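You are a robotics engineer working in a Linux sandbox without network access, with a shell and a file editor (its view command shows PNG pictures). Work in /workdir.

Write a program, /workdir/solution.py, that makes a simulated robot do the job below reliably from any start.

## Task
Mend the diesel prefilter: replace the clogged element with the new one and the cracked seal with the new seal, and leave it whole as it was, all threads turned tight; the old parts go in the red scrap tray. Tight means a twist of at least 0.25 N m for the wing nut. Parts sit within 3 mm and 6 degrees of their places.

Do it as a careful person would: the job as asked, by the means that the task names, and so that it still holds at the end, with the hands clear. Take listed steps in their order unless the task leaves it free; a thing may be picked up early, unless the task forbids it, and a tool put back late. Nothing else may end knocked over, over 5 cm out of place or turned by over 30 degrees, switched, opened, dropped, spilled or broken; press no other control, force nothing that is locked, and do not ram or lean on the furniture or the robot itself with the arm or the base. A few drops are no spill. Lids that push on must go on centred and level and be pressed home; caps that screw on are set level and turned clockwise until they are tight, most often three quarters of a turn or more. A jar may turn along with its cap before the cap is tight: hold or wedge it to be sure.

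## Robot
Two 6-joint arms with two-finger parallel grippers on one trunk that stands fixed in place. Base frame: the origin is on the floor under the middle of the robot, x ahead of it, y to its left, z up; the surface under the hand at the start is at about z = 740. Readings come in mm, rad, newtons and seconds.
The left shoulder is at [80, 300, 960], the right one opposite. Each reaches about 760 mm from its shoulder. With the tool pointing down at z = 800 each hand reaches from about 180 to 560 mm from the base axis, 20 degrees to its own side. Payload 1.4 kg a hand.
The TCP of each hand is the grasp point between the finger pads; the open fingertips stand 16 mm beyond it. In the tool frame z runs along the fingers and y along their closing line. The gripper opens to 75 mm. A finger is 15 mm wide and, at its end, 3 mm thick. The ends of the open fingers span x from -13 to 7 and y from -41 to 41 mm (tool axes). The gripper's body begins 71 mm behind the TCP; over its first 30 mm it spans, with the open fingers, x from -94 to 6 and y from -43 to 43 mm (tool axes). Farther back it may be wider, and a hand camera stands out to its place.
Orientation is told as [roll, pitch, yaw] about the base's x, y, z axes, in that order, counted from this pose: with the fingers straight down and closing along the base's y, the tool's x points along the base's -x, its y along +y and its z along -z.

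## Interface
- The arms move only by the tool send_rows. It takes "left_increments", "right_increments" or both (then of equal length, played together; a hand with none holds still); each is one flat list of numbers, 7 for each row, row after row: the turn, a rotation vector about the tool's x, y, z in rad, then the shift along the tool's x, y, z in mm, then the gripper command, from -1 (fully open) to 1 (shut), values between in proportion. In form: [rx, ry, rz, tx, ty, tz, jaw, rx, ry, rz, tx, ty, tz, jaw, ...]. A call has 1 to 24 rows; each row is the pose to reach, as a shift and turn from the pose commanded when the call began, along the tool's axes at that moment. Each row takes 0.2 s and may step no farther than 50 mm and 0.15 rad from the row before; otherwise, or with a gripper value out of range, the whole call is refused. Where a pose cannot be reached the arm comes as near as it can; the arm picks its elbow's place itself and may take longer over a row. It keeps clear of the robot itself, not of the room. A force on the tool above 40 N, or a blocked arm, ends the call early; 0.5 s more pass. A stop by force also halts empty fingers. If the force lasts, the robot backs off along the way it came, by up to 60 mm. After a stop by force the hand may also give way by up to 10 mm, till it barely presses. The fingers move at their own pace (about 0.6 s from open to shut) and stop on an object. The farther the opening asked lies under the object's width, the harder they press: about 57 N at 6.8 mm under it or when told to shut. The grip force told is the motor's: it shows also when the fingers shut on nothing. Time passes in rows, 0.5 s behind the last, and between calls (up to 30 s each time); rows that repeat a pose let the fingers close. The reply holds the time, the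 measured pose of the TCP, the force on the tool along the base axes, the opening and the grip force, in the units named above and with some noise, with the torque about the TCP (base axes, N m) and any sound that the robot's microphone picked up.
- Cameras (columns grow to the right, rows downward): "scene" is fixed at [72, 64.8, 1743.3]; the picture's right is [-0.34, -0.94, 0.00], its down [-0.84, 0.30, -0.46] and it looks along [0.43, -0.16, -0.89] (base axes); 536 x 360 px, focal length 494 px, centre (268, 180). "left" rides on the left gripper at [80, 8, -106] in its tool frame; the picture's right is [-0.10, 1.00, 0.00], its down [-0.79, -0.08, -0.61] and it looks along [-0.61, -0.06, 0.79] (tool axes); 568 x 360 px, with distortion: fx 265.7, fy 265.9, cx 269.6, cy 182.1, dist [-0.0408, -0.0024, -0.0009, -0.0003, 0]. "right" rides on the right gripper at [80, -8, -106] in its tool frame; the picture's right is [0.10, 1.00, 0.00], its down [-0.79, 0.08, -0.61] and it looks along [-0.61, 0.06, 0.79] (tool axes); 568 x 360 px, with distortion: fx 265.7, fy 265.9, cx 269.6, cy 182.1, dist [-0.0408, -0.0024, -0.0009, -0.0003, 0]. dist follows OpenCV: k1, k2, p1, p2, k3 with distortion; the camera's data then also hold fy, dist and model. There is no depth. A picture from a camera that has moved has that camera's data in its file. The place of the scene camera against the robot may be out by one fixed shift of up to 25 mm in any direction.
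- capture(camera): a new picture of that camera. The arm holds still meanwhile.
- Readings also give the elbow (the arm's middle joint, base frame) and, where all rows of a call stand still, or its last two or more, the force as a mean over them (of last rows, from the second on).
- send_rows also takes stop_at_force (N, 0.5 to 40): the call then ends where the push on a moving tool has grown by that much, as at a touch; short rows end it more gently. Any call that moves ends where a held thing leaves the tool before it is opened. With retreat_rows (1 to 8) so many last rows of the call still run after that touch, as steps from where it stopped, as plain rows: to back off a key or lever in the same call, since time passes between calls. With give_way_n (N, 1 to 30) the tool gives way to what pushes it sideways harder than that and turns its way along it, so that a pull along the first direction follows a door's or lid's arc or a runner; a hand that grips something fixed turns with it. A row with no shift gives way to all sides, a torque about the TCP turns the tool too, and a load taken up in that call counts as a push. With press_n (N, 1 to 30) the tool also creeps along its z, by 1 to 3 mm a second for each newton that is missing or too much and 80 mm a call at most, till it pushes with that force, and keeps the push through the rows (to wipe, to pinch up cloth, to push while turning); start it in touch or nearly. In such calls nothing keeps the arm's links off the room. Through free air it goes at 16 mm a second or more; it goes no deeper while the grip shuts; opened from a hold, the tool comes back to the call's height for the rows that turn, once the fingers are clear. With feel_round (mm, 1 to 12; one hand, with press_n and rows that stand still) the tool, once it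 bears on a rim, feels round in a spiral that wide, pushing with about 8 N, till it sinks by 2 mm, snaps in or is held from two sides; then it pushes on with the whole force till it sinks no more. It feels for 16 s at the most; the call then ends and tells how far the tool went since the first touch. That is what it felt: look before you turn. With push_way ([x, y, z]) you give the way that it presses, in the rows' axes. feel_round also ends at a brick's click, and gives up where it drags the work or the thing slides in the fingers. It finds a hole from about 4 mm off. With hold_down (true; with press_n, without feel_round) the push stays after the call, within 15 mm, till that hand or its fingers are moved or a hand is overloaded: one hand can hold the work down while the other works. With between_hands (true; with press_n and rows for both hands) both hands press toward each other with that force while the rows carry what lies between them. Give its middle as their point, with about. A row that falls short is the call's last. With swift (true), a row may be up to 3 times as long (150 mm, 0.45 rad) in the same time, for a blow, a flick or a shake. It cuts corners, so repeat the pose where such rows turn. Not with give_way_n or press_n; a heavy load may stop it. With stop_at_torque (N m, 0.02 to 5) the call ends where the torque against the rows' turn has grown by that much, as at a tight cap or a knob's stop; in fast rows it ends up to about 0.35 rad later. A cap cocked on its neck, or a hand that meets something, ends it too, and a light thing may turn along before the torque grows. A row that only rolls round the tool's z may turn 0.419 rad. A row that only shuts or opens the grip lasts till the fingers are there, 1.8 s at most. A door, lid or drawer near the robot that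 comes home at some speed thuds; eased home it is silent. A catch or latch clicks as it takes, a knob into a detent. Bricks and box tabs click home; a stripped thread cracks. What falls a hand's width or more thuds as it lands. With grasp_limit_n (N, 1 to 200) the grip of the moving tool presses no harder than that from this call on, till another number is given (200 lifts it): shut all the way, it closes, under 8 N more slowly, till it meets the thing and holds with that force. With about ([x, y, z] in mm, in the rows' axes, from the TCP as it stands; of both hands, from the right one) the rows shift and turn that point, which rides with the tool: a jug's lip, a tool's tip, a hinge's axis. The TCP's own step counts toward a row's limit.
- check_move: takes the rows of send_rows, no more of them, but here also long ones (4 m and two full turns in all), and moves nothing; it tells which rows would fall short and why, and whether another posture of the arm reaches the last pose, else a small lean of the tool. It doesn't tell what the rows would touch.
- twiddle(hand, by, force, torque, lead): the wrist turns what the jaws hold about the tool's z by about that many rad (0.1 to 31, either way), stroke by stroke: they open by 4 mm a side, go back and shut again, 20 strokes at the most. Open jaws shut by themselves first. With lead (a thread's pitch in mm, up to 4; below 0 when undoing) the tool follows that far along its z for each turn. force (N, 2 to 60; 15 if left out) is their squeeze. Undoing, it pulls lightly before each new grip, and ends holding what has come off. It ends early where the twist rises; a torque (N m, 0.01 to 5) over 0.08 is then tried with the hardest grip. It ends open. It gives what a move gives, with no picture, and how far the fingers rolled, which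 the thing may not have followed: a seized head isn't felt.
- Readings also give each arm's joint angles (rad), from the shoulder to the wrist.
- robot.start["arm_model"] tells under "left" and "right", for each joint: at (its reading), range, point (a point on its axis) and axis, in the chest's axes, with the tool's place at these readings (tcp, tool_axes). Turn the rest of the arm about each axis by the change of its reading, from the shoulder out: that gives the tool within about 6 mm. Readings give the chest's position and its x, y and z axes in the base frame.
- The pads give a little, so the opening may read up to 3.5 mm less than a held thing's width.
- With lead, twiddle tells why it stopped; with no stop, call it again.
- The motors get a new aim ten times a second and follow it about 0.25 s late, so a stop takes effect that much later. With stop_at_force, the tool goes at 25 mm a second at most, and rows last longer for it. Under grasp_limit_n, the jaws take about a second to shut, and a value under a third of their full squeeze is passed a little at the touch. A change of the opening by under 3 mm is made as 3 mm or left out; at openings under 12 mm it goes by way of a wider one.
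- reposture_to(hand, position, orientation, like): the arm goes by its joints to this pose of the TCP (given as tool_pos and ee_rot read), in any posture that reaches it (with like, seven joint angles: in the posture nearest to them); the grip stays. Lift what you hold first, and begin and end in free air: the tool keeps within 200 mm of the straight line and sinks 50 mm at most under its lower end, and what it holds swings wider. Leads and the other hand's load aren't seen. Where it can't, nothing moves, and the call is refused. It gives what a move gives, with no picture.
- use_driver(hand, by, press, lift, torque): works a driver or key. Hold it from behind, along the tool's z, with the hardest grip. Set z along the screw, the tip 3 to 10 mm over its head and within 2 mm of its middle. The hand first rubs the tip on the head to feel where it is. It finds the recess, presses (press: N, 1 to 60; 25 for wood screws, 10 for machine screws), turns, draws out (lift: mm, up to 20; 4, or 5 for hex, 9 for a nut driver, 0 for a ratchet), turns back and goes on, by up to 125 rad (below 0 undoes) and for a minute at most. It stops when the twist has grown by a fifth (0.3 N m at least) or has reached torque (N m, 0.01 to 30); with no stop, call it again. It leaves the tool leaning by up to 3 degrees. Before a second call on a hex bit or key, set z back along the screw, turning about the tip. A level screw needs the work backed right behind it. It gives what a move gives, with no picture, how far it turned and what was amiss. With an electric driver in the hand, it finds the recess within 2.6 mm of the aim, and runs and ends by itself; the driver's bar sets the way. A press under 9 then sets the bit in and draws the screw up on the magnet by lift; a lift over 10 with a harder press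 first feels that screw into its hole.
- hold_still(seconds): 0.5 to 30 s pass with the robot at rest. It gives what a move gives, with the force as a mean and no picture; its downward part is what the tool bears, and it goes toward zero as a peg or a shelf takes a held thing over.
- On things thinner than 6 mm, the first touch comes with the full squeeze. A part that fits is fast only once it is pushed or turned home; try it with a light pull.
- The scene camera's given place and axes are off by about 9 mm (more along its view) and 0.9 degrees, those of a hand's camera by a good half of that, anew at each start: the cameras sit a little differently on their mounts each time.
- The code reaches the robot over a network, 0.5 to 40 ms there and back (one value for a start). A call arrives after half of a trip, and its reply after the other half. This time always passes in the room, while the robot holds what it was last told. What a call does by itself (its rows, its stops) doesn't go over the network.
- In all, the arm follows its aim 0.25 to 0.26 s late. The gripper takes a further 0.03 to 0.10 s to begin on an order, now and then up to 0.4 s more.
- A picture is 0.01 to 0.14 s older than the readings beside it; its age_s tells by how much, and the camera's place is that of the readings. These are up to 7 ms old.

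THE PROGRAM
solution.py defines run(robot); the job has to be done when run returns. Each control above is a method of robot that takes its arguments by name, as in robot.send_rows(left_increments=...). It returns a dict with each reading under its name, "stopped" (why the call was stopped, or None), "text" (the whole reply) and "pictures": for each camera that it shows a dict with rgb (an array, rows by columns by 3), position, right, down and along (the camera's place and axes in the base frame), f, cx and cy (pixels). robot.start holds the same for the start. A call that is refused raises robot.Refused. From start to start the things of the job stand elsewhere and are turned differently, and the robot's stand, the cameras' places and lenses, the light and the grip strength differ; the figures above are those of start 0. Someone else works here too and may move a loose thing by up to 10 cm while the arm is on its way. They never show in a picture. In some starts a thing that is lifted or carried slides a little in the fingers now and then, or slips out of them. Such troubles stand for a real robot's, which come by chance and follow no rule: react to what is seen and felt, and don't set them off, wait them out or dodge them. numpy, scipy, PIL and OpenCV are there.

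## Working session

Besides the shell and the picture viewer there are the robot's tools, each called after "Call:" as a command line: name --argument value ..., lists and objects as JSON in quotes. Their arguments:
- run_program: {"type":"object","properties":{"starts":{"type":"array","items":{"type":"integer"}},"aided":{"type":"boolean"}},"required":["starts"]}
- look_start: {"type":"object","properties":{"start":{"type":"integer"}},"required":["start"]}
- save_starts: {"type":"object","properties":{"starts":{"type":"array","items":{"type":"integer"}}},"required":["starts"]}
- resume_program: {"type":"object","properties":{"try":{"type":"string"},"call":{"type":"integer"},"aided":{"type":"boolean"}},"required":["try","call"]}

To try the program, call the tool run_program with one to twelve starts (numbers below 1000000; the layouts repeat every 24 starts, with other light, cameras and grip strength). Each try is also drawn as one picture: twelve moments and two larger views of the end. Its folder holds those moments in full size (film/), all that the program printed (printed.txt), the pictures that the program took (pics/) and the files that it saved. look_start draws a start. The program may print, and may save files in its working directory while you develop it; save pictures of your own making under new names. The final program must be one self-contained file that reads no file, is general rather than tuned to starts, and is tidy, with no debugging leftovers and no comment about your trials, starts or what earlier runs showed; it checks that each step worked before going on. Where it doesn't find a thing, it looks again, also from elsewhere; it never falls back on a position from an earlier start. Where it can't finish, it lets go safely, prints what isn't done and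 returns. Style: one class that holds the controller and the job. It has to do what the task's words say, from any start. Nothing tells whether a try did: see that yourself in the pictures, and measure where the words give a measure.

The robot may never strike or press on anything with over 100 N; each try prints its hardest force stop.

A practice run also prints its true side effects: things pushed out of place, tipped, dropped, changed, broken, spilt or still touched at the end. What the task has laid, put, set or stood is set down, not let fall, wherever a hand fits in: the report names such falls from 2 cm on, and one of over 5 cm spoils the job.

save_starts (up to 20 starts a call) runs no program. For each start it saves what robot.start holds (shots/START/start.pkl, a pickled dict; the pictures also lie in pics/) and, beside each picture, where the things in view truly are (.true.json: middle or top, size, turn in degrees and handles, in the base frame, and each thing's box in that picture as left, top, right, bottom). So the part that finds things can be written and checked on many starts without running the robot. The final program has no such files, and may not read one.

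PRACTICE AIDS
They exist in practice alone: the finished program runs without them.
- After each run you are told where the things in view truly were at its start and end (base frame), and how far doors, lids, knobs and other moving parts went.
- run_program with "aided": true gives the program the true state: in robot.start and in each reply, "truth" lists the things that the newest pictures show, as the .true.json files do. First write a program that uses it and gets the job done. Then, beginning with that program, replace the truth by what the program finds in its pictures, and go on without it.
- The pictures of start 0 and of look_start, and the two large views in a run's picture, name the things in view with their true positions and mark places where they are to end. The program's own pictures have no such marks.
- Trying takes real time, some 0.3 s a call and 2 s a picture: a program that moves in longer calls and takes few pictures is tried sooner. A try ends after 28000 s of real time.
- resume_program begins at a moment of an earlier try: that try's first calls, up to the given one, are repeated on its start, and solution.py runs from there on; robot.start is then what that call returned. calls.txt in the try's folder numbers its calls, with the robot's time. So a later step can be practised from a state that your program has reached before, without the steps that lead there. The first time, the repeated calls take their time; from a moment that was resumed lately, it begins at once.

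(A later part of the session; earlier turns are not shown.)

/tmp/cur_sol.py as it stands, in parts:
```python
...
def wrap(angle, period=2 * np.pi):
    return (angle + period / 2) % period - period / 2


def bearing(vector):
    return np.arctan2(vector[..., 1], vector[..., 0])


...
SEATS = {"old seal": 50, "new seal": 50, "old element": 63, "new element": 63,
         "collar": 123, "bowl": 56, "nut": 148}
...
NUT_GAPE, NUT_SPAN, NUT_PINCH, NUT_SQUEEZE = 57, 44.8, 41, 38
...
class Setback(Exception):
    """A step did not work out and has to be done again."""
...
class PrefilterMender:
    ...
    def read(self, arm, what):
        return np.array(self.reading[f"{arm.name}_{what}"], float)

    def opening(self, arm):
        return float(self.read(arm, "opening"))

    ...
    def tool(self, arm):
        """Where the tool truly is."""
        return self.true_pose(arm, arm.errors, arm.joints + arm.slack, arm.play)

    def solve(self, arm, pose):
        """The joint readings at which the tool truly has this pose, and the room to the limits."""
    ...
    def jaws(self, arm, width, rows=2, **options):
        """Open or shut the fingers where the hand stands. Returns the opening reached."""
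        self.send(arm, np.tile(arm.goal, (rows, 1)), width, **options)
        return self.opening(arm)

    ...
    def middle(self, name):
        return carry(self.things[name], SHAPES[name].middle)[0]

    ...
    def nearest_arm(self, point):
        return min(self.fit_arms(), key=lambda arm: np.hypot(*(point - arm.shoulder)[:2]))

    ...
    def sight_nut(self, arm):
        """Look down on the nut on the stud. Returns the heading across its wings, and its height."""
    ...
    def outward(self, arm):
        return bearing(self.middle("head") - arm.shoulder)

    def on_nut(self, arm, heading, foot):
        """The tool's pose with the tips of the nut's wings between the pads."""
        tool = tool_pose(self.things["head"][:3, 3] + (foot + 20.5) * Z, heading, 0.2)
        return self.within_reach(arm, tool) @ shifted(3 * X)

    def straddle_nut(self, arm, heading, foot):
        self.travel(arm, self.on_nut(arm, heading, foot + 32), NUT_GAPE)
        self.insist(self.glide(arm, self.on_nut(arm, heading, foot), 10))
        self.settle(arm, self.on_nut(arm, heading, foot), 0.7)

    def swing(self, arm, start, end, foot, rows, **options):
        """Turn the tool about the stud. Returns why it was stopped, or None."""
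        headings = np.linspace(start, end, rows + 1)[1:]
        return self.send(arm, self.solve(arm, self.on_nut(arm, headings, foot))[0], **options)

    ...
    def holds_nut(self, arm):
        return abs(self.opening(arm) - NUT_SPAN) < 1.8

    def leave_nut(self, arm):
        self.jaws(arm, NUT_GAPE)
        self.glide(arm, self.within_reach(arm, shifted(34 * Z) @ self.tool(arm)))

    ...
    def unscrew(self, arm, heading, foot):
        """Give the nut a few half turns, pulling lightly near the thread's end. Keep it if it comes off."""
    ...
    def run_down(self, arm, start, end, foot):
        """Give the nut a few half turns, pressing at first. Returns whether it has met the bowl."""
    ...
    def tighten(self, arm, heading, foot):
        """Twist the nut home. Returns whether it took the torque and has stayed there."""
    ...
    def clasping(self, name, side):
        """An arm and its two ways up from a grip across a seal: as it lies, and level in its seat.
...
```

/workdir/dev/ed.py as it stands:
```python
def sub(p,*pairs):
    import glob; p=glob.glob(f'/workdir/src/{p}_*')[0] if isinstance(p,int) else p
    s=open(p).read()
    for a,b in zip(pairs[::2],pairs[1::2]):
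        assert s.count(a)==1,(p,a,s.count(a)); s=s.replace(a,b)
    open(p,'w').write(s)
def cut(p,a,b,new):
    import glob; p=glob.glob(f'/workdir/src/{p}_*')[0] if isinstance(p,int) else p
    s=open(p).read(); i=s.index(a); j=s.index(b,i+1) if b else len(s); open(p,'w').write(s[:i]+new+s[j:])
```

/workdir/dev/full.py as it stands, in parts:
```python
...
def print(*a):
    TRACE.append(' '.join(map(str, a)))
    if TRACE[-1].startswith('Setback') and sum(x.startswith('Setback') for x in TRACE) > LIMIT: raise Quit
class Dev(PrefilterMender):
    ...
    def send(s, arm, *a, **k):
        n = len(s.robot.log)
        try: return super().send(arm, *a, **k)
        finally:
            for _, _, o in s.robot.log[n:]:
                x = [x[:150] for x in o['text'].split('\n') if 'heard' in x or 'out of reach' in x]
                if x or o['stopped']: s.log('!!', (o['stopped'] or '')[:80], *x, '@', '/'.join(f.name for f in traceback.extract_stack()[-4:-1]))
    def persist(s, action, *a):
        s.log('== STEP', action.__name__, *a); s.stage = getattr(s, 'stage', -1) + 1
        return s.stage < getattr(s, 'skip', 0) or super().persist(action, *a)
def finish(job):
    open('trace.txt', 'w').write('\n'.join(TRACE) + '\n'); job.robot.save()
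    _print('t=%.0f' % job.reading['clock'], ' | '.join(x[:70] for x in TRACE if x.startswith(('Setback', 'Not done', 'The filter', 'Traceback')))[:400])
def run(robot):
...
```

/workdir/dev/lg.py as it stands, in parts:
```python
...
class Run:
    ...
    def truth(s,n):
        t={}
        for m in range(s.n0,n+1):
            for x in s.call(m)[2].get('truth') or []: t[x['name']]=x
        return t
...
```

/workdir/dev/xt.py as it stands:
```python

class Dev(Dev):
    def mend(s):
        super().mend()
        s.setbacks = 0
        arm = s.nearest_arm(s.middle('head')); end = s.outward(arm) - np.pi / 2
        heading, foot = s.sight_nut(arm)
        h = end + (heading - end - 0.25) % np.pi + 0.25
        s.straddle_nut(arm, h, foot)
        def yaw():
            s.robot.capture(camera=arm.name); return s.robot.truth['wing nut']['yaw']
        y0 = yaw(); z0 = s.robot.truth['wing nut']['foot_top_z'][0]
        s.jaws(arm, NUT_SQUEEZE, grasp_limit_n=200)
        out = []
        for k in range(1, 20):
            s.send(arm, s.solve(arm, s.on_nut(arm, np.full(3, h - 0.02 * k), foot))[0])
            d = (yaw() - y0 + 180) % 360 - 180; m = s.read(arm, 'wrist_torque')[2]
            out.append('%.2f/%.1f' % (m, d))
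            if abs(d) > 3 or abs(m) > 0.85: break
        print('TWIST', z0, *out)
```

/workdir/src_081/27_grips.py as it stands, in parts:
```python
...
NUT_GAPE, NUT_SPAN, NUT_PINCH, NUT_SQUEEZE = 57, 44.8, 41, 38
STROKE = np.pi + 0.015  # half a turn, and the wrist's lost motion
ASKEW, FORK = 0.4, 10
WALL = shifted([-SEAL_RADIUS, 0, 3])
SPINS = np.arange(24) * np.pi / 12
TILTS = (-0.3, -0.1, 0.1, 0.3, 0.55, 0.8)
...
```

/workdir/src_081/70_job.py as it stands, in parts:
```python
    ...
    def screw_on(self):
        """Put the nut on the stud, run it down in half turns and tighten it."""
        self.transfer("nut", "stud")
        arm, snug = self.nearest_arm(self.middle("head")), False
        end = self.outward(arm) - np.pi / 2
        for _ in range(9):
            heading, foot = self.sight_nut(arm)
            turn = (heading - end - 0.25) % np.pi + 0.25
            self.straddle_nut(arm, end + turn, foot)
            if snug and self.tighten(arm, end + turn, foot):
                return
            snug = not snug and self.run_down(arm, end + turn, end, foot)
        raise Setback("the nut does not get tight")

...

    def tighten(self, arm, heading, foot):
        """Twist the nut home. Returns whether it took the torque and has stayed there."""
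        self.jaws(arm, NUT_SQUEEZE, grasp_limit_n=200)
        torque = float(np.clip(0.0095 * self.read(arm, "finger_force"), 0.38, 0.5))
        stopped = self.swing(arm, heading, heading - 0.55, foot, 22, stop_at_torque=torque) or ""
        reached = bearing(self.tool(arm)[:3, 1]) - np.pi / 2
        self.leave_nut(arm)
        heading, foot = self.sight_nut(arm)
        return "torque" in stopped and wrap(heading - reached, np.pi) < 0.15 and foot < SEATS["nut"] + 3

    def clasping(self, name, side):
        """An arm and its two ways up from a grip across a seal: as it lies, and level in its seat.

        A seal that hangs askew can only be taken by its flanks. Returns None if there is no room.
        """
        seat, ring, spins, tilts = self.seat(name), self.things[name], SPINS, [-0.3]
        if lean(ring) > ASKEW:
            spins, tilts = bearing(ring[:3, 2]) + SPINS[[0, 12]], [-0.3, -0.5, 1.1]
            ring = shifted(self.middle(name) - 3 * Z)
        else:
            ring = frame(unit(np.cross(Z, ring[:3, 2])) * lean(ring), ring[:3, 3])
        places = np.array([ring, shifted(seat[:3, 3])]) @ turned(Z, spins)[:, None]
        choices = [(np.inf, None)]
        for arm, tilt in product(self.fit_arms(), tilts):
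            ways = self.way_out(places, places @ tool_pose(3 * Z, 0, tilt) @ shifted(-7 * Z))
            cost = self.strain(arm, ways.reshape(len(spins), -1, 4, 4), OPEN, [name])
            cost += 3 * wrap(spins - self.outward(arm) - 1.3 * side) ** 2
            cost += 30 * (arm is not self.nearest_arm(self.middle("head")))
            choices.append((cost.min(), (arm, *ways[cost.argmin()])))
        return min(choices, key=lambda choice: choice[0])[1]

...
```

```bash
cd /workdir && for d in runs/083_*; do echo ${d: -3}; grep TWIST $d/trace.txt | sed 's/0\././g'; done
```

```text
156
TWIST F48 -9.0 .09/-0/.0 .16/1/.0 .10/2/.0 .16/3/.0 .15/5/.0 .14/6/.0 .18/7/.0 .18/8/.0 .20/8/.0 .19/10/.0 .15/11/.0 .15/12/.0 .19/13/.0 .16/15/.0 .14/16/.0 .20/16/.0 .21/18/.0 .25/19/.0 .19/20/.0 .22/21/.0 .22/22/.0 .25/23/.0 .19/24/.0 .23/25/.0 .24/27/.0 .24/28/.0 .23/29/.0 .21/30/.0 .22/31/.0 .28/32/.0 .26/33/.0 .25/35/.0 .28/36/.0 end -126.0
TWIST F43 -126.0 .17/-0/.0 .18/-0/.0 .26/1/.0 .21/2/.0 .30/3/.0 .28/4/.0 .25/5/.0 .31/7/.0 .32/8/.0 .37/9/.0 .31/10/.0 .29/11/.0 .29/12/.0 .30/13/.0 .34/14/.0 .40/15/.0 .34/16/.0 .34/17/.0 .41/18/.0 .41/19/.0 .32/21/.0 .44/21/.0 .37/23/.0 .40/23/.0 .44/25/.0 .44/26/.0 .48/27/.0 .46/27/.0 .50/28/.0 .49/29/.0 .47/30/.0 .59/31/.0 .45/31/.0 end -157.0
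241
TWIST F49 -9.0 .09/-0/.0 .13/1/.0 .11/3/.0 .14/3/.0 .15/5/.0 .12/6/.0 .11/7/.0 .16/8/.0 .17/9/.0 .12/10/.0 .15/11/.0 .20/12/.0 .16/14/.0 .15/14/.0 .16/15/.0 .17/17/.0 .22/18/.0 .15/19/.0 .22/20/.0 .24/21/.0 .28/22/.0 .23/23/.0 .18/24/.0 .20/26/.0 .21/27/.0 .18/28/.0 .23/29/.0 .20/30/.0 .21/31/.0 .23/32/.0 .22/33/.0 .24/34/.0 .19/36/.0 end -126.0
TWIST F50 -126.0 .15/-0/.0 .15/-0/.0 .31/1/.0 .28/2/.0 .23/3/.0 .27/4/.0 .31/5/.0 .29/7/.0 .25/8/.0 .29/9/.0 .32/10/.0 .34/11/.0 .33/12/.0 .35/13/.0 .33/14/.0 .36/15/.0 .35/16/.0 .37/18/.0 .36/19/.0 .37/19/.0 .38/21/.0 .40/22/.0 .44/23/.0 .40/24/.0 .42/25/.0 .42/26/.0 .45/27/.0 .48/28/.0 .47/29/.0 .47/30/.0 .50/31/.0 .51/32/.0 .55/33/.0 end -159.0
257
TWIST F44 -9.0 .10/-0/.0 .12/1/.0 .07/2/.0 .10/4/.0 .08/5/.0 .09/5/.0 .12/7/.0 .13/8/.0 .16/9/.0 .15/10/.0 .19/11/.0 .18/12/.0 .20/13/.0 .19/14/.0 .19/15/.0 .21/17/.0 .18/18/.0 .21/19/.0 .20/20/.0 .19/21/.0 .20/22/.0 .22/23/.0 .21/24/.0 .24/25/.0 .23/27/.0 .24/28/.0 .23/29/.0 .28/30/.0 .27/31/.0 .24/32/.0 .28/34/.0 .26/34/.0 .26/36/.0 end -126.0
TWIST F44 -126.0 .13/-0/.0 .22/-0/.0 .25/1/.0 .24/2/.0 .28/3/.0 .28/4/.0 .29/6/.0 .33/6/-.2 .30/8/-.2 .35/8/-.2 .31/10/-.2 .29/11/-.2 .35/12/-.2 .37/12/-.2 .34/14/-.2 .40/15/-.2 .34/16/-.2 .35/17/-.2 .36/18/-.2 .40/19/-.2 .37/20/-.2 .39/21/-.2 .44/22/-.2 .42/23/-.2 .42/24/-.2 .43/25/-.2 .48/26/-.2 .49/27/-.2 .46/28/-.2 .49/29/-.2 .50/30/-.2 .54/31/-.2 .54/32/-.2 end -158.0
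270
TWIST F44 -9.0 .10/-0/.0 .10/1/.0 .12/2/.0 .09/3/.0 .16/4/.0 .16/5/.0 .17/7/.0 .17/8/.0 .16/9/.0 .18/10/.0 .15/11/.0 .20/12/.0 .17/13/.0 .18/14/.0 .19/16/.0 .19/17/.0 .19/18/.0 .19/19/.0 .19/20/.0 .17/21/.0 .20/22/.0 .23/23/.0 .24/25/.0 .28/26/.0 .21/27/.0 .24/28/.0 .23/29/.0 .23/30/.0 .23/31/.0 .23/33/.0 .26/34/.0 .32/35/.0 .24/36/.0 end -126.0
TWIST F45 -126.0 .14/-0/.0 .24/-0/.0 .26/1/.0 .31/2/.0 .30/4/.0 .26/4/.0 .27/5/.0 .32/7/.0 .30/8/.0 .29/9/.0 .33/10/.0 .34/11/.0 .31/12/.0 .35/13/.0 .41/14/.0 .40/15/.0 .35/16/.0 .38/18/.0 .36/19/.0 .38/20/.0 .38/21/.0 .43/22/.0 .41/23/.0 .39/23/.0 .45/24/.0 .45/25/.0 .44/26/.0 .45/28/.0 .49/29/.0 .50/30/.0 .50/31/.0 .52/32/.0 .53/33/.0 end -159.0
271
TWIST F59 -9.0 .07/-0/.0 .08/1/.0 .14/2/.0 .12/3/.0 .14/4/.0 .16/5/.0 .15/6/.0 .15/7/.0 .20/9/.0 .19/9/.0 .18/11/.0 .16/12/.0 .18/13/.0 .22/14/.0 .17/15/.0 .18/16/.0 .17/17/.0 .25/19/.0 .15/20/.0 .21/21/.0 .16/22/.0 .25/23/.0 .18/24/.0 .20/25/.0 .21/26/.0 .24/28/.0 .24/29/.0 .25/30/.0 .24/31/.0 .26/32/.0 .22/33/.0 .21/34/.0 .25/35/.0 end -125.0
TWIST F59 -125.0 .13/1/.0 .24/1/.0 .24/2/.0 .29/3/.0 .28/4/.0 .25/5/.0 .27/6/.0 .28/7/.0 .30/8/.0 .30/10/.0 .29/10/.0 .34/11/.0 .27/13/.0 .34/14/.0 .29/15/.0 .37/16/.0 .37/17/.0 .34/18/.0 .36/19/.0 .37/20/.0 .37/21/.0 .42/23/.0 .42/23/.0 .44/24/.0 .47/25/.0 .47/27/.0 .46/28/.0 .51/29/.0 .48/30/.0 .50/31/.0 .51/32/.0 .53/33/.0 .54/34/.0 end -159.0
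273
TWIST F40 -9.0 .11/-0/.0 .06/1/.0 .16/3/.0 .11/4/.0 .24/5/.0 .10/6/.0 .16/7/.0 .14/8/.0 .15/9/.0 .13/10/.0 .14/11/.0 .18/12/.0 .20/13/.0 .16/14/.0 .16/16/.0 .16/17/.0 .24/18/.0 .16/19/.0 .19/20/.0 .17/21/.0 .20/22/.0 .23/24/.0 .18/25/.0 .19/26/.0 .21/27/.0 .23/28/.0 .25/29/.0 .20/30/.0 .19/31/.0 .22/32/.0 .23/33/.0 .19/34/.0 .21/36/.0 end -126.0
TWIST F40 -126.0 .09/-0/.0 .22/-0/.0 .22/1/.0 .24/2/.0 .26/3/.0 .26/4/.0 .24/5/.0 .23/6/.0 .25/7/.0 .26/8/.0 .30/9/.0 .32/10/.0 .30/11/.0 .29/13/.0 .31/13/.0 .32/14/.0 .31/16/.0 .36/17/.0 .35/18/.0 .33/19/.0 .35/20/.0 .39/21/.0 .39/22/.0 .41/23/.0 .42/24/.0 .42/25/.0 .37/26/.0 .44/27/.0 .40/28/.0 .35/29/.0 .48/30/.2 .50/30/.2 .52/31/.2 end -157.0
```

```bash
cd /workdir && cat > dev/xu.py <<'E'

class Dev(Dev):
    def curve(s, arm, tag, way, n, top, size=0.02):
        end = s.outward(arm) - np.pi / 2
        def yaw():
            s.robot.capture(camera=arm.name); return s.robot.truth['wing nut']['yaw']
        heading, foot = s.sight_nut(arm)
        h = end + (heading - end - 0.25) % np.pi + 0.25 - (np.pi if way > 0 and (heading - end - 0.25) % np.pi > 2.4 else 0)
        s.straddle_nut(arm, h, foot)
        y0 = yaw(); s.jaws(arm, NUT_SQUEEZE, grasp_limit_n=200); o0 = s.opening(arm); F = s.read(arm, 'finger_force')
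        out = []
        for k in range(1, n):
            st = s.send(arm, s.solve(arm, s.on_nut(arm, np.full(3, h + way * size * k), foot))[0])
            t = s.reading['text']
            d = (yaw() - y0 + 180) % 360 - 180; m = s.read(arm, 'wrist_torque')[2]; do = s.opening(arm) - o0
            out.append('%.0f/%.0f' % (100 * m, abs(d)) + ('/%.1f' % do if abs(do) > .1 else '') + ('HEARD' if 'heard' in t else '') + ('STOP' if st else ''))
            if m > top or do < -1.5 or 'heard' in t: break
        s.leave_nut(arm)
        print('TWIST', tag, 'F%.0f' % F, y0, *out, 'end', yaw(), s.robot.truth['wing nut']['centre'][2])
    def snug(s, arm):
        end = s.outward(arm) - np.pi / 2
        for _ in range(6):
            heading, foot = s.sight_nut(arm)
            turn = (heading - end - 0.25) % np.pi + 0.25
            s.straddle_nut(arm, end + turn, foot)
            if s.run_down(arm, end + turn, end, foot): return
    def mend(s):
        s.persist(s.survey); s.setbacks = 0
        arm = s.nearest_arm(s.middle('head'))
        s.curve(arm, 'undo', 1, 10, 1)
        s.unscrew(arm, *s.sight_nut(arm))
        s.snug(arm); s.curve(arm, 'loosened', -1, 20, 0.5, 0.03)
        s.persist(s.take_off_nut); s.persist(s.transfer, 'nut', 'stud'); s.setbacks = 0
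        s.snug(arm); s.curve(arm, 'removed', -1, 34, 1.05, 0.025)
E
dev/mk full.py xu.py
```

```text
(no output)
```

Call:
run_program --starts '[273,270,257,271]' --aided true

```text
start 273: the program ran to its end; ended at 625 s after 394 calls; force stops 0; side effects: none; picture: runs/084_start273/film.png
truly, at the start (base frame, mm): new seal middle [272.0, -164.0, 755.0], turned -69.0 degrees; new element middle [321.0, -71.0, 770.0], turned 42.0 degrees; element collar middle [450.0, -50.0, 872.0], turned -90.0 degrees; filter bowl middle [450.0, -50.0, 842.0], turned -90.0 degrees; wing nut middle [450.0, -50.0, 899.0], turned -90.0 degrees; clogged element middle [450.0, -50.0, 833.0], turned -90.0 degrees; cracked seal middle [450.0, -50.0, 793.0], turned -90.0 degrees; scrap top [450.0, 220.0, 744.0], turned -90.0 degrees; red scrap tray middle [450.0, 220.0, 755.0], turned -90.0 degrees; seal rest middle [272.0, -164.0, 746.0], turned -69.0 degrees; leaflet middle [698.0, 33.0, 873.0], turned -105.0 degrees
truly, at the end (base frame, mm): new seal middle [272.0, -164.0, 755.0], turned -69.0 degrees; new element middle [321.0, -71.0, 770.0], turned 42.0 degrees; filter bowl middle [450.0, -50.0, 842.0], turned -95.0 degrees; wing nut middle [450.0, -50.0, 899.0], turned 145.0 degrees; clogged element middle [450.0, -50.0, 833.0], turned -90.0 degrees; cracked seal middle [450.0, -50.0, 793.0], turned -92.0 degrees; scrap top [450.0, 220.0, 744.0], turned -90.0 degrees; leaflet middle [698.0, 33.0, 873.0], turned -105.0 degrees; seal rest middle [272.0, -164.0, 746.0], turned -69.0 degrees; red scrap tray middle [450.0, 220.0, 755.0], turned -90.0 degrees
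t=625

start 270: the program ran to its end; ended at 691 s after 470 calls; force stops 0; side effects: none; picture: runs/084_start270/film.png
truly, at the start (base frame, mm): new seal middle [303.0, -242.0, 755.0], turned -121.0 degrees; new element middle [426.0, -324.0, 770.0], turned 15.0 degrees; element collar middle [400.0, -150.0, 872.0], turned -90.0 degrees; filter bowl middle [400.0, -150.0, 842.0], turned -90.0 degrees; wing nut middle [400.0, -150.0, 899.0], turned -90.0 degrees; clogged element middle [400.0, -150.0, 833.0], turned -90.0 degrees; cracked seal middle [400.0, -150.0, 793.0], turned -90.0 degrees; scrap top [400.0, 120.0, 744.0], turned -90.0 degrees; seal rest middle [303.0, -242.0, 746.0], turned -121.0 degrees; red scrap tray middle [400.0, 120.0, 755.0], turned -90.0 degrees; leaflet middle [677.0, -70.0, 873.0], turned -93.0 degrees
truly, at the end (base frame, mm): new seal middle [303.0, -242.0, 755.0], turned -121.0 degrees; new element middle [426.0, -324.0, 770.0], turned 15.0 degrees; filter bowl middle [400.0, -149.0, 842.0], turned -93.0 degrees; wing nut middle [400.0, -150.0, 899.0], turned -39.0 degrees; clogged element middle [400.0, -150.0, 833.0], turned -90.0 degrees; cracked seal middle [400.0, -150.0, 793.0], turned -91.0 degrees; scrap top [400.0, 120.0, 744.0], turned -90.0 degrees; seal rest middle [303.0, -242.0, 746.0], turned -121.0 degrees; leaflet middle [677.0, -70.0, 873.0], turned -93.0 degrees; red scrap tray middle [400.0, 120.0, 755.0], turned -90.0 degrees
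t=691 Setback: the nut does not go over the stud

start 257: the program ran to its end; ended at 484 s after 363 calls; force stops 0; side effects: pf nut is still touched; picture: runs/084_start257/film.png
truly, at the start (base frame, mm): new seal middle [458.0, -102.0, 755.0], turned -60.0 degrees; new element middle [476.0, -238.0, 770.0], turned 29.0 degrees; element collar middle [450.0, 50.0, 872.0], turned -90.0 degrees; filter bowl middle [450.0, 50.0, 842.0], turned -90.0 degrees; wing nut middle [450.0, 50.0, 899.0], turned -90.0 degrees; clogged element middle [450.0, 50.0, 833.0], turned -90.0 degrees; cracked seal middle [450.0, 50.0, 793.0], turned -90.0 degrees; scrap top [450.0, 320.0, 744.0], turned -90.0 degrees; red scrap tray middle [450.0, 320.0, 755.0], turned -90.0 degrees; seal rest middle [458.0, -102.0, 746.0], turned -60.0 degrees; leaflet middle [672.0, 172.0, 873.0], turned -94.0 degrees
truly, at the end (base frame, mm): new seal middle [458.0, -102.0, 755.0], turned -60.0 degrees; new element middle [476.0, -238.0, 770.0], turned 29.0 degrees; filter bowl middle [450.0, 50.0, 842.0], turned -91.0 degrees; wing nut middle [450.0, 50.0, 907.0], turned -56.0 degrees; clogged element middle [450.0, 50.0, 833.0], turned -90.0 degrees; cracked seal middle [450.0, 50.0, 793.0], turned -90.0 degrees; scrap top [450.0, 320.0, 744.0], turned -90.0 degrees; seal rest middle [458.0, -102.0, 746.0], turned -60.0 degrees; leaflet middle [672.0, 172.0, 873.0], turned -94.0 degrees; red scrap tray middle [450.0, 320.0, 755.0], turned -90.0 degrees
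t=484

start 271: the program ran to its end; ended at 650 s after 401 calls; force stops 0; side effects: none; picture: runs/084_start271/film.png
truly, at the start (base frame, mm): new seal middle [263.0, -232.0, 755.0], turned -75.0 degrees; new element middle [537.0, -311.0, 770.0], turned 70.0 degrees; element collar middle [450.0, -150.0, 872.0], turned -90.0 degrees; filter bowl middle [450.0, -150.0, 842.0], turned -90.0 degrees; wing nut middle [450.0, -150.0, 899.0], turned -90.0 degrees; clogged element middle [450.0, -150.0, 833.0], turned -90.0 degrees; cracked seal middle [450.0, -150.0, 793.0], turned -90.0 degrees; scrap top [450.0, 120.0, 744.0], turned -90.0 degrees; seal rest middle [263.0, -232.0, 746.0], turned -75.0 degrees; red scrap tray middle [450.0, 120.0, 755.0], turned -90.0 degrees; leaflet middle [721.0, -115.0, 873.0], turned -91.0 degrees
truly, at the end (base frame, mm): new seal middle [263.0, -232.0, 755.0], turned -75.0 degrees; new element middle [537.0, -311.0, 770.0], turned 70.0 degrees; filter bowl middle [450.0, -150.0, 842.0], turned -94.0 degrees; wing nut middle [450.0, -150.0, 899.0], turned 133.0 degrees; clogged element middle [450.0, -150.0, 833.0], turned -90.0 degrees; cracked seal middle [450.0, -150.0, 793.0], turned -91.0 degrees; scrap top [450.0, 120.0, 744.0], turned -90.0 degrees; seal rest middle [263.0, -232.0, 746.0], turned -75.0 degrees; leaflet middle [721.0, -115.0, 873.0], turned -91.0 degrees; red scrap tray middle [450.0, 120.0, 755.0], turned -90.0 degrees
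t=650
```

```bash
cd /workdir && for d in runs/084_*; do echo ${d: -3}; grep TWIST $d/trace.txt; done
```

```text
257
TWIST undo F44 -90.0 -10/1 -6/2 -2/3 -4/4 -3/5 -7/6 -11/7 -9/9 -8/10 end -80.0 899.0
TWIST loosened F44 -114.0 12/1 16/3 19/5 25/6 22/8 21/9 24/11 22/13 29/14 33/16 36/17 32/19 30/21 37/22 34/24 29/26 36/27 40/29 39/30 end -144.0 899.0
TWIST removed F44 -13.0 5/0 1/2 3/3 8/5 7/6 7/7 7/9 0/11 6/12 7/13 4/15 7/16 10/18 8/19 5/21 13/22 4/23 7/24 8/27 7/28 5/29 4/30 6/32 6/33 5/34 5/36 5/37 2/39 -1/42/-0.3 1/43/-1.2 5/43/-1.2 7/43/-1.2STOP -1/43/-1.2STOP end -56.0 907.0
270
TWIST undo F44 -90.0 0/1 -11/2 -11/3 -10/4 -10/5 -10/7 -9/8 -12/9 -9/10 end -80.0 899.0
TWIST loosened F45 -77.0 9/1 9/3 11/5 14/6 13/8 12/10 19/11 18/13 17/15 12/14/0.3 14/15/0.3 16/17/0.3 16/19/0.3 19/20/0.3 15/22/0.3 17/24/0.3 18/26/0.3 18/27/0.3 20/29/0.3 end -106.0 899.0
TWIST removed F50 5.0 13/1 14/2 9/3 18/4 17/6 18/7 16/9 17/10 17/12 12/13 18/14 18/16 22/17 24/18 22/20 23/21 25/23 23/24 28/25 26/27 28/28 29/29 29/31 30/32 31/33 29/35 35/36 33/38 53/39 36/40 33/41 41/43 44/44 end -39.0 899.0
271
TWIST undo F58 -90.0 -12/1 -12/1 -12/3 -14/4 -12/5 -13/6 -9/7 -12/8 -9/10 end -80.0 899.0
TWIST loosened F58 -121.0 18/0 19/2 16/4 20/5 24/6 28/8 29/10 31/11 28/13 32/15 35/16 30/18 32/20 36/21 33/23 37/25 37/26 41/28 38/30 end -151.0 899.0
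TWIST removed F58 178.0 12/1 12/2 19/4 13/5 15/6 18/8 17/9 16/11 17/12 17/13 21/15 20/16 17/17 17/19 24/20 19/22 23/23 20/25 27/26 21/27 22/29 23/30 22/31 24/33 24/34 27/35 40/37 28/38 32/39 31/41 36/42 34/43 33/45 end 133.0 899.0
273
TWIST undo F40 -90.0 -9/1 -8/2 -10/3 -8/4 -8/5 -10/6 -3/7 -11/9 -4/10 end -80.0 899.0
TWIST loosened F40 -123.0 15/0 21/1 20/3 26/4 31/6 30/7 23/9 27/10 34/12 26/14 34/15 39/17 35/18 43/20 33/22 38/23 38/25 38/26 41/28 end -151.0 899.0
TWIST removed F40 -171.0 9/1 15/2 16/4 17/4 21/6 16/7 18/9 14/10 17/12 18/13 19/15 19/16 19/17 18/18 17/20 17/22 20/23 26/24 19/26 25/27 21/28 25/29 26/31 28/33 22/34 26/35 22/36 31/38 28/39 27/40 30/41 35/43 34/44 end 145.0 899.0
```

```bash
cd /workdir/dev && cat calls.py; grep -v TWIST ../runs/084_start257/trace.txt | tail -22 | cut -c1-200; python calls.py 084_start257 280 298 'wing nut' | cut -c1-230;  python calls.py 084_start257 348 363 'wing nut' | cut -c1-260
```

```text
# calls.py RUN from to [thing]
from lg import *
R=Run(sys.argv[1]); fc=R.truth(R.n0).get('filter bowl',{}).get('centre')
for n in range(int(sys.argv[2]),int(sys.argv[3])+1):
    name,k,o=R.call(n); j=R.job(n)
    if name=='capture': print(n,'capture'); continue
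    h='left' if 'left_increments' in k else 'right'; a=j.arms[HANDS.index(h)]; H=j.things['head'][:3,3]; T=j.tool(a)
    p=j.job if 0 else R.job(n-1).arms[HANDS.index(h)]; r=np.reshape(k[h+'_increments'],(-1,7)); A=p.aim@frame(r[-1,:3],r[-1,3:6])
    t=[x for x in o.get('truth') or [] if len(sys.argv)>4 and x['name']==TN[sys.argv[4]]]
    print(n,h[0],len(r),*[f'{x[:7]}={v}' for x,v in k.items() if 'incr' not in x and x!='push_way'],'tcp',(T[:3,3]-H).round(1),'aim-is',(A-j.read_pose(a))[:3,3].round(1),'F',o[h+'_force'],'op',o[h+'_opening'],(o['stopped'] or '')[:50],*[f"| {np.subtract(x['centre'],[*fc[:2],740])} t{x['tilt']}" for x in t])
222 t335 onstud nut True [0.83 0.87 59] at [  0.3   0.2 164.9] lean 0 err [ 0.3  0.2 -0.6] tilt 0 yawerr -0
237 t375 load nut [0.75 0.86 55] change 0.7 3 open 44.6 at [-145.2   51.8   55.8] lean 3 err [-2.2  2.8  2.3] tilt 3 yawerr -0
239 t377 let go nut off [-2.2  1.   2.3] F [-4.3  2.5  6.4]
246 t385 measure nut True [0.84 0.72 48] at [-144.6   48.2   11.5] lean 0 err [-0.6  0.2 -0. ] tilt 0 yawerr -1
246 t385 == STEP transfer nut stud
249 t387 measure nut True [0.86 0.73 49] at [-144.9   48.2   11.4] lean 0 err [-0.9  0.2 -0.1] tilt 0 yawerr -1
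249 t387 PICK nut left grip 0 cost 2.2
252 t391 measure nut True [0.93 0.88 57] at [-147.    50.2   11.4] lean 0 err [-3.   2.2 -0.1] tilt 0 yawerr -0
256 t396 picked 45.2
260 t404 load nut [0.15 0.92 60] change 0.4 0 open 45.2 at [ -1.4  -1.  184. ] lean 0 err [-0.4  1.  -0.5] tilt 0 yawerr -0
264 t407 load nut [0.12 0.89 58] change 0.4 0 open 45.2 at [ -0.1   0.2 166.7] lean 0 err [-0.1  0.2 -0.3] tilt 0 yawerr -0
264 t407 let go nut off [-0.1  0.2 -0.3] F [ 1.1 -0.4  2.4]
271 t416 head left False shift 0.0
271 t416 onstud nut True [0.81 0.91 59] at [  0.1  -0.1 168.4] lean 0 err [ 0.1 -0.1  1.4] tilt 0 yawerr 0
274 t419 head left False shift 0.0
274 t419 onstud nut True [0.87 0.89 59] at [  0.9   1.2 166.8] lean 1 err [ 0.9  1.2 -0.2] tilt 0 yawerr -0
279 t427 !! stopped in row 2 (left hand): the torque grew by the amount asked; the commanded @ snug/run_down/swing
284 t432 head left False shift 0.0
284 t432 onstud nut True [0.85 0.89 59] at [  0.1   0.2 167.1] lean 0 err [0.1 0.2 0.1] tilt 0 yawerr -0
292 t442 settle FAILED [-0.77  0.45 -0.59]
357 t481 !!  left hand out of reach, approached as far as the arm can: row 3 (row 3: joint 6 at its end (1 is at the shoulder); short by 3.0 mm and 0.035 rad) @ run/mend/curve
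359 t482 !!  left hand out of reach, approached as far as the arm can: row 1 (row 1: joint 6 at its end (1 is at the shoulder); short by 6.0 mm and 0.07 rad) @ run/mend/curve
348 captureTraceback (most recent call last):
  File "/workdir/dev/calls.py", line 9, in <module>
    t=[x for x in o.get('truth') or [] if len(sys.argv)>4 and x['name']==TN[sys.argv[4]]]
                                                                         ~~^^^^^^^^^^^^^
KeyError: 'wing nut'
Traceback (most recent call last):
  File "/workdir/dev/calls.py", line 9, in <module>
    t=[x for x in o.get('truth') or [] if len(sys.argv)>4 and x['name']==TN[sys.argv[4]]]
                                                                         ~~^^^^^^^^^^^^^
KeyError: 'wing nut'
```

```bash
cd /workdir; cat > dev/xu.py <<'E'

class Dev(Dev):
    def curve(s, arm, tag, n, top, size=0.02, lead=0.06):
        end = s.outward(arm) - np.pi / 2
        def yaw():
            s.robot.capture(camera=arm.name); return s.robot.truth['wing nut']['yaw']
        heading, foot = s.sight_nut(arm)
        h = end + (heading - end - 0.25) % np.pi + 0.25 + lead
        s.straddle_nut(arm, h, foot)
        y0 = yaw(); s.jaws(arm, NUT_SQUEEZE, grasp_limit_n=200); o0 = s.opening(arm); F = s.read(arm, 'finger_force')
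        out = []
        for k in range(1, n):
            st = s.send(arm, s.solve(arm, s.on_nut(arm, np.full(3, h - size * k), foot))[0])
            t = s.reading['text']
            d = (yaw() - y0 + 180) % 360 - 180; m = s.read(arm, 'wrist_torque')[2]; do = s.opening(arm) - o0
            out.append('%.0f/%.0f' % (100 * m, -d) + ('/%.1f' % do if abs(do) > .1 else '') + ('HEARD' if 'heard' in t else '') + ('STOP' if st else ''))
            if m > top or do < -1.5 or 'heard' in t: break
        s.leave_nut(arm)
        if tag: print('TWIST', tag, 'F%.0f' % F, y0, *out[2:], 'end', yaw())
        return k < n - 1
    def mend(s):
        s.persist(s.survey); s.setbacks = 0
        arm = s.nearest_arm(s.middle('head'))
        for _ in range(2): s.curve(arm, '', 7, 1, 0.1)
        for _ in range(2):
            if s.curve(arm, 'go', 30, 1.1): break
E
dev/mk full.py xu.py
```

```text
(no output)
```

Call:
run_program --starts '[273,270,257,156,271]' --aided true

```text
start 273: the program ran to its end; ended at 194 s after 235 calls; force stops 0; side effects: none; picture: runs/085_start273/film.png
truly, at the start (base frame, mm): new seal middle [272.0, -164.0, 755.0], turned -69.0 degrees; new element middle [321.0, -71.0, 770.0], turned 42.0 degrees; element collar middle [450.0, -50.0, 872.0], turned -90.0 degrees; filter bowl middle [450.0, -50.0, 842.0], turned -90.0 degrees; wing nut middle [450.0, -50.0, 899.0], turned -90.0 degrees; clogged element middle [450.0, -50.0, 833.0], turned -90.0 degrees; cracked seal middle [450.0, -50.0, 793.0], turned -90.0 degrees; scrap top [450.0, 220.0, 744.0], turned -90.0 degrees; red scrap tray middle [450.0, 220.0, 755.0], turned -90.0 degrees; seal rest middle [272.0, -164.0, 746.0], turned -69.0 degrees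; leaflet middle [698.0, 33.0, 873.0], turned -105.0 degrees
truly, at the end (base frame, mm): new seal middle [272.0, -164.0, 755.0], turned -69.0 degrees; new element middle [321.0, -71.0, 770.0], turned 42.0 degrees; filter bowl middle [450.0, -50.0, 842.0], turned -100.0 degrees; wing nut middle [450.0, -50.0, 899.0], turned -171.0 degrees; clogged element middle [450.0, -50.0, 833.0], turned -90.0 degrees; cracked seal middle [450.0, -50.0, 793.0], turned -94.0 degrees; scrap top [450.0, 220.0, 744.0], turned -90.0 degrees; leaflet middle [698.0, 33.0, 873.0], turned -105.0 degrees; seal rest middle [272.0, -164.0, 746.0], turned -69.0 degrees; red scrap tray middle [450.0, 220.0, 755.0], turned -90.0 degrees
t=194

start 270: the program ran to its end; ended at 198 s after 236 calls; force stops 0; side effects: none; picture: runs/085_start270/film.png
truly, at the start (base frame, mm): new seal middle [303.0, -242.0, 755.0], turned -121.0 degrees; new element middle [426.0, -324.0, 770.0], turned 15.0 degrees; element collar middle [400.0, -150.0, 872.0], turned -90.0 degrees; filter bowl middle [400.0, -150.0, 842.0], turned -90.0 degrees; wing nut middle [400.0, -150.0, 899.0], turned -90.0 degrees; clogged element middle [400.0, -150.0, 833.0], turned -90.0 degrees; cracked seal middle [400.0, -150.0, 793.0], turned -90.0 degrees; scrap top [400.0, 120.0, 744.0], turned -90.0 degrees; seal rest middle [303.0, -242.0, 746.0], turned -121.0 degrees; red scrap tray middle [400.0, 120.0, 755.0], turned -90.0 degrees; leaflet middle [677.0, -70.0, 873.0], turned -93.0 degrees
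truly, at the end (base frame, mm): new seal middle [303.0, -242.0, 755.0], turned -121.0 degrees; new element middle [426.0, -324.0, 770.0], turned 15.0 degrees; filter bowl middle [400.0, -150.0, 842.0], turned -102.0 degrees; wing nut middle [400.0, -150.0, 899.0], turned -178.0 degrees; clogged element middle [400.0, -150.0, 833.0], turned -90.0 degrees; cracked seal middle [400.0, -150.0, 793.0], turned -95.0 degrees; scrap top [400.0, 120.0, 744.0], turned -90.0 degrees; seal rest middle [303.0, -242.0, 746.0], turned -121.0 degrees; leaflet middle [677.0, -70.0, 873.0], turned -93.0 degrees; red scrap tray middle [400.0, 120.0, 755.0], turned -90.0 degrees
t=198

start 257: the program ran to its end; ended at 187 s after 222 calls; force stops 0; side effects: none; picture: runs/085_start257/film.png
truly, at the start (base frame, mm): new seal middle [458.0, -102.0, 755.0], turned -60.0 degrees; new element middle [476.0, -238.0, 770.0], turned 29.0 degrees; element collar middle [450.0, 50.0, 872.0], turned -90.0 degrees; filter bowl middle [450.0, 50.0, 842.0], turned -90.0 degrees; wing nut middle [450.0, 50.0, 899.0], turned -90.0 degrees; clogged element middle [450.0, 50.0, 833.0], turned -90.0 degrees; cracked seal middle [450.0, 50.0, 793.0], turned -90.0 degrees; scrap top [450.0, 320.0, 744.0], turned -90.0 degrees; red scrap tray middle [450.0, 320.0, 755.0], turned -90.0 degrees; seal rest middle [458.0, -102.0, 746.0], turned -60.0 degrees; leaflet middle [672.0, 172.0, 873.0], turned -94.0 degrees
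truly, at the end (base frame, mm): new seal middle [458.0, -102.0, 755.0], turned -60.0 degrees; new element middle [476.0, -238.0, 770.0], turned 29.0 degrees; filter bowl middle [450.0, 50.0, 842.0], turned -98.0 degrees; wing nut middle [450.0, 50.0, 899.0], turned -169.0 degrees; clogged element middle [450.0, 50.0, 833.0], turned -90.0 degrees; cracked seal middle [450.0, 50.0, 793.0], turned -92.0 degrees; scrap top [450.0, 320.0, 744.0], turned -90.0 degrees; seal rest middle [458.0, -102.0, 746.0], turned -60.0 degrees; leaflet middle [672.0, 172.0, 873.0], turned -94.0 degrees; red scrap tray middle [450.0, 320.0, 755.0], turned -90.0 degrees
t=187

start 156: the program ran to its end; ended at 147 s after 162 calls; force stops 0; side effects: none; picture: runs/085_start156/film.png
truly, at the start (base frame, mm): new seal middle [456.0, -384.0, 755.0], turned -124.0 degrees; new element middle [504.0, -156.0, 770.0], turned -99.0 degrees; element collar middle [400.0, -150.0, 872.0], turned -90.0 degrees; filter bowl middle [400.0, -150.0, 842.0], turned -90.0 degrees; wing nut middle [400.0, -150.0, 899.0], turned -90.0 degrees; clogged element middle [400.0, -150.0, 833.0], turned -90.0 degrees; cracked seal middle [400.0, -150.0, 793.0], turned -90.0 degrees; scrap top [400.0, 120.0, 744.0], turned -90.0 degrees; seal rest middle [456.0, -384.0, 746.0], turned -124.0 degrees; red scrap tray middle [400.0, 120.0, 755.0], turned -90.0 degrees; leaflet middle [683.0, -221.0, 873.0], turned -90.0 degrees
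truly, at the end (base frame, mm): new seal middle [456.0, -384.0, 755.0], turned -124.0 degrees; new element middle [504.0, -156.0, 770.0], turned -99.0 degrees; filter bowl middle [400.0, -150.0, 842.0], turned -95.0 degrees; wing nut middle [400.0, -150.0, 899.0], turned -159.0 degrees; clogged element middle [400.0, -150.0, 833.0], turned -90.0 degrees; cracked seal middle [400.0, -150.0, 793.0], turned -91.0 degrees; scrap top [400.0, 120.0, 744.0], turned -90.0 degrees; leaflet middle [683.0, -221.0, 873.0], turned -90.0 degrees; seal rest middle [456.0, -384.0, 746.0], turned -124.0 degrees; red scrap tray middle [400.0, 120.0, 755.0], turned -90.0 degrees
t=147

start 271: the program ran to its end; ended at 209 s after 241 calls; force stops 0; side effects: none; picture: runs/085_start271/film.png
truly, at the start (base frame, mm): new seal middle [263.0, -232.0, 755.0], turned -75.0 degrees; new element middle [537.0, -311.0, 770.0], turned 70.0 degrees; element collar middle [450.0, -150.0, 872.0], turned -90.0 degrees; filter bowl middle [450.0, -150.0, 842.0], turned -90.0 degrees; wing nut middle [450.0, -150.0, 899.0], turned -90.0 degrees; clogged element middle [450.0, -150.0, 833.0], turned -90.0 degrees; cracked seal middle [450.0, -150.0, 793.0], turned -90.0 degrees; scrap top [450.0, 120.0, 744.0], turned -90.0 degrees; seal rest middle [263.0, -232.0, 746.0], turned -75.0 degrees; red scrap tray middle [450.0, 120.0, 755.0], turned -90.0 degrees; leaflet middle [721.0, -115.0, 873.0], turned -91.0 degrees
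truly, at the end (base frame, mm): new seal middle [263.0, -232.0, 755.0], turned -75.0 degrees; new element middle [537.0, -311.0, 770.0], turned 70.0 degrees; filter bowl middle [450.0, -150.0, 842.0], turned -102.0 degrees; wing nut middle [450.0, -150.0, 899.0], turned -176.0 degrees; clogged element middle [450.0, -150.0, 833.0], turned -90.0 degrees; cracked seal middle [450.0, -150.0, 793.0], turned -95.0 degrees; scrap top [450.0, 120.0, 744.0], turned -90.0 degrees; seal rest middle [263.0, -232.0, 746.0], turned -75.0 degrees; leaflet middle [721.0, -115.0, 873.0], turned -91.0 degrees; red scrap tray middle [450.0, 120.0, 755.0], turned -90.0 degrees
t=209
```

```bash
cd /workdir && for d in runs/085_*; do echo ${d: -3}; grep TWIST $d/trace.txt; done
```

```text
156
TWIST go F43 -152.0 36/-0 36/-0/-0.2 40/1/-0.2 44/1/-0.2 47/1/-0.3 47/2/-0.2 47/2/-0.2 35/3/-0.2 49/4/-0.2 51/4/-0.2 51/5/-0.2 51/6/-0.2 51/6/-0.2 55/7/-0.2 57/7/-0.2 57/8/-0.2 50/8/-0.2 47/9/-0.2 39/9/-0.2 39/9/-0.3 35/9/-0.3 28/9/-0.4 31/9/-0.6 31/9/-0.8 20/9/-1.0 0/7/-7.1STOP end -159.0
257
TWIST go F44 -152.0 38/-0 44/1 46/1 47/1 46/2 47/3 50/4 62/5 53/5 54/6 55/7 51/8 55/8 57/9 57/10 57/10 61/11 58/11 51/12 50/12 45/12 36/12 36/12/-0.1 32/12/-0.1 23/12/-0.5 24/12/-0.7 21/12/-0.9 end -164.0
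TWIST go F44 -164.0 38/1 44/1 47/1 53/1 47/2 53/2 60/3 63/3 63/3 67/4 61/4 53/5 47/5 47/5 43/5 42/5 32/5/-0.1 35/5/-0.3 26/6/-0.3 11/6/-0.7 14/5/-0.9 0/5/-8.1STOP end -169.0
270
TWIST go F56 -150.0 33/1 43/1 44/2 41/3 45/3 42/4 45/5 50/6 51/6 49/7 50/8 52/9 58/10 57/10 56/11 59/12 56/13 63/14 61/15 65/15 61/16 64/17 67/18 67/18 73/19 73/20 73/20 end -171.0
TWIST go F50 -171.0 44/-0 52/-0 45/-0 45/-0 44/1 49/1 55/1 52/2 55/2 60/2 62/3 67/3 65/4 70/4 68/5 68/5 72/6 63/6 56/6 54/7/-0.3 51/7/-0.3 43/7/-0.3 37/7/-0.6 32/7/-0.6 26/7/-0.8 27/7/-0.8 10/7/-1.3 end -178.0
271
TWIST go F58 -150.0 40/1 41/2 45/2 46/3 45/4 50/5 48/6 47/7 52/8 55/9 56/10 58/11 59/12 58/12 63/13 62/14 66/15 65/15 61/16 64/16 69/17 69/18 70/18 69/19 74/20 72/20 69/21 end -171.0
TWIST go F58 -171.0 37/-0 50/-0 54/1 57/1 60/1 55/2 60/2 61/3 69/3 71/4 69/4 69/4 74/5 73/5 72/6 73/7 69/7 67/7 61/8 59/8 54/8 52/8 47/9 44/9/-0.3 35/9/-0.6 29/9/-1.0 -3/5/-6.3STOP end -176.0
273
TWIST go F40 -152.0 39/-0/0.2 38/1/0.2 40/1 44/1 45/2 45/3 48/3 46/4 46/4 49/5 54/6 50/7 52/8 52/8 55/9 55/10 58/10 59/11 60/11 51/11 47/12 48/12 42/12 38/12/-0.2 35/13/-0.2 35/13/-0.3 28/13/-0.5 end -165.0
TWIST go F40 -165.0 37/-0 36/-0 38/-0 60/1 41/1/-0.2 47/1/-0.2 48/1/-0.2 50/2/-0.2 52/2/-0.2 58/2/-0.2 57/3/-0.2 55/3/-0.2 60/4 61/4/-0.2 58/5/-0.2 67/5/-0.2 50/5/-0.2 49/6/-0.2 46/6/-0.2 42/6/-0.4 43/6/-0.4 41/6/-0.5 35/6/-0.7 30/6/-1.0 25/6/-1.0 -4/6/-8.0STOP end -171.0
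```

```bash
cd /workdir && python - <<'E'
import sys; sys.path.insert(0,'/workdir/dev')
from ed import *
sub(27,'''STROKE = np.pi + 0.015  # half a turn, and the wrist's lost motion
''','''STROKE = np.pi + 0.015  # half a turn, and the wrist's lost motion
NUT_LEAD = 0.06  # the wings start this far ahead of the pads, so that slip squares the grip up
WRIST_FRICTION, LEAST_TWIST, FULL_TWIST = 0.11, 0.33, 0.4  # N m
''')
cut(70,'''        for _ in range(9):
            heading, foot = self.sight_nut(arm)''','''        raise Setback("the nut does not get tight")''','''        for _ in range(12):
            heading, foot = self.sight_nut(arm)
            start = end + (heading - end - 0.25) % np.pi + 0.25 + NUT_LEAD * snug
            self.straddle_nut(arm, start, foot)
            if snug and self.tighten(arm, start, foot):
                return
            snug = not snug and self.run_down(arm, start, end, foot)
''')
cut(70,'''    def tighten(self, arm, heading, foot):''','''    def clasping(self''','''    def tighten(self, arm, start, foot):
        """Twist the nut home in small steps, reading the torque at a standstill after each.

        It ends at the full twist, or where the wings begin to slip in the fingers.
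        Returns whether the nut took enough and has stayed there.
        """
        self.jaws(arm, NUT_SQUEEZE, grasp_limit_n=200)
        torques, most, reached = [0, 0], 0, start
        for heading in start - 0.025 * np.arange(1, 25):
            if self.swing(arm, heading, heading, foot, 3) or not self.holds_nut(arm):
                break
            torques.append(self.read(arm, "wrist_torque")[2] - WRIST_FRICTION)
            twist = np.median(torques[-3:])
            if twist > most:
                most, reached = twist, bearing(self.tool(arm)[:3, 1]) - np.pi / 2
            if not most - 0.1 < twist < FULL_TWIST:
                break
        self.leave_nut(arm)
        heading, foot = self.sight_nut(arm)
        tight = most > LEAST_TWIST and wrap(heading - reached, np.pi) < 0.15 and foot < SEATS["nut"] + 3
        if tight:
            print(f"The wing nut is tightened with {most:.2f} N m.")
        return tight

''')
E
sed -i "s/        print('TWIST', z0, \*out)/        print('TWIST', z0, *out); s.leave_nut(arm); s.go_home(arm)/" dev/xt.py
sed -i "s/'The filter', 'Traceback'/'The filter', 'The wing', 'Traceback'/" dev/full.py
dev/mk full.py xt.py
```

```text
(no output)
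```

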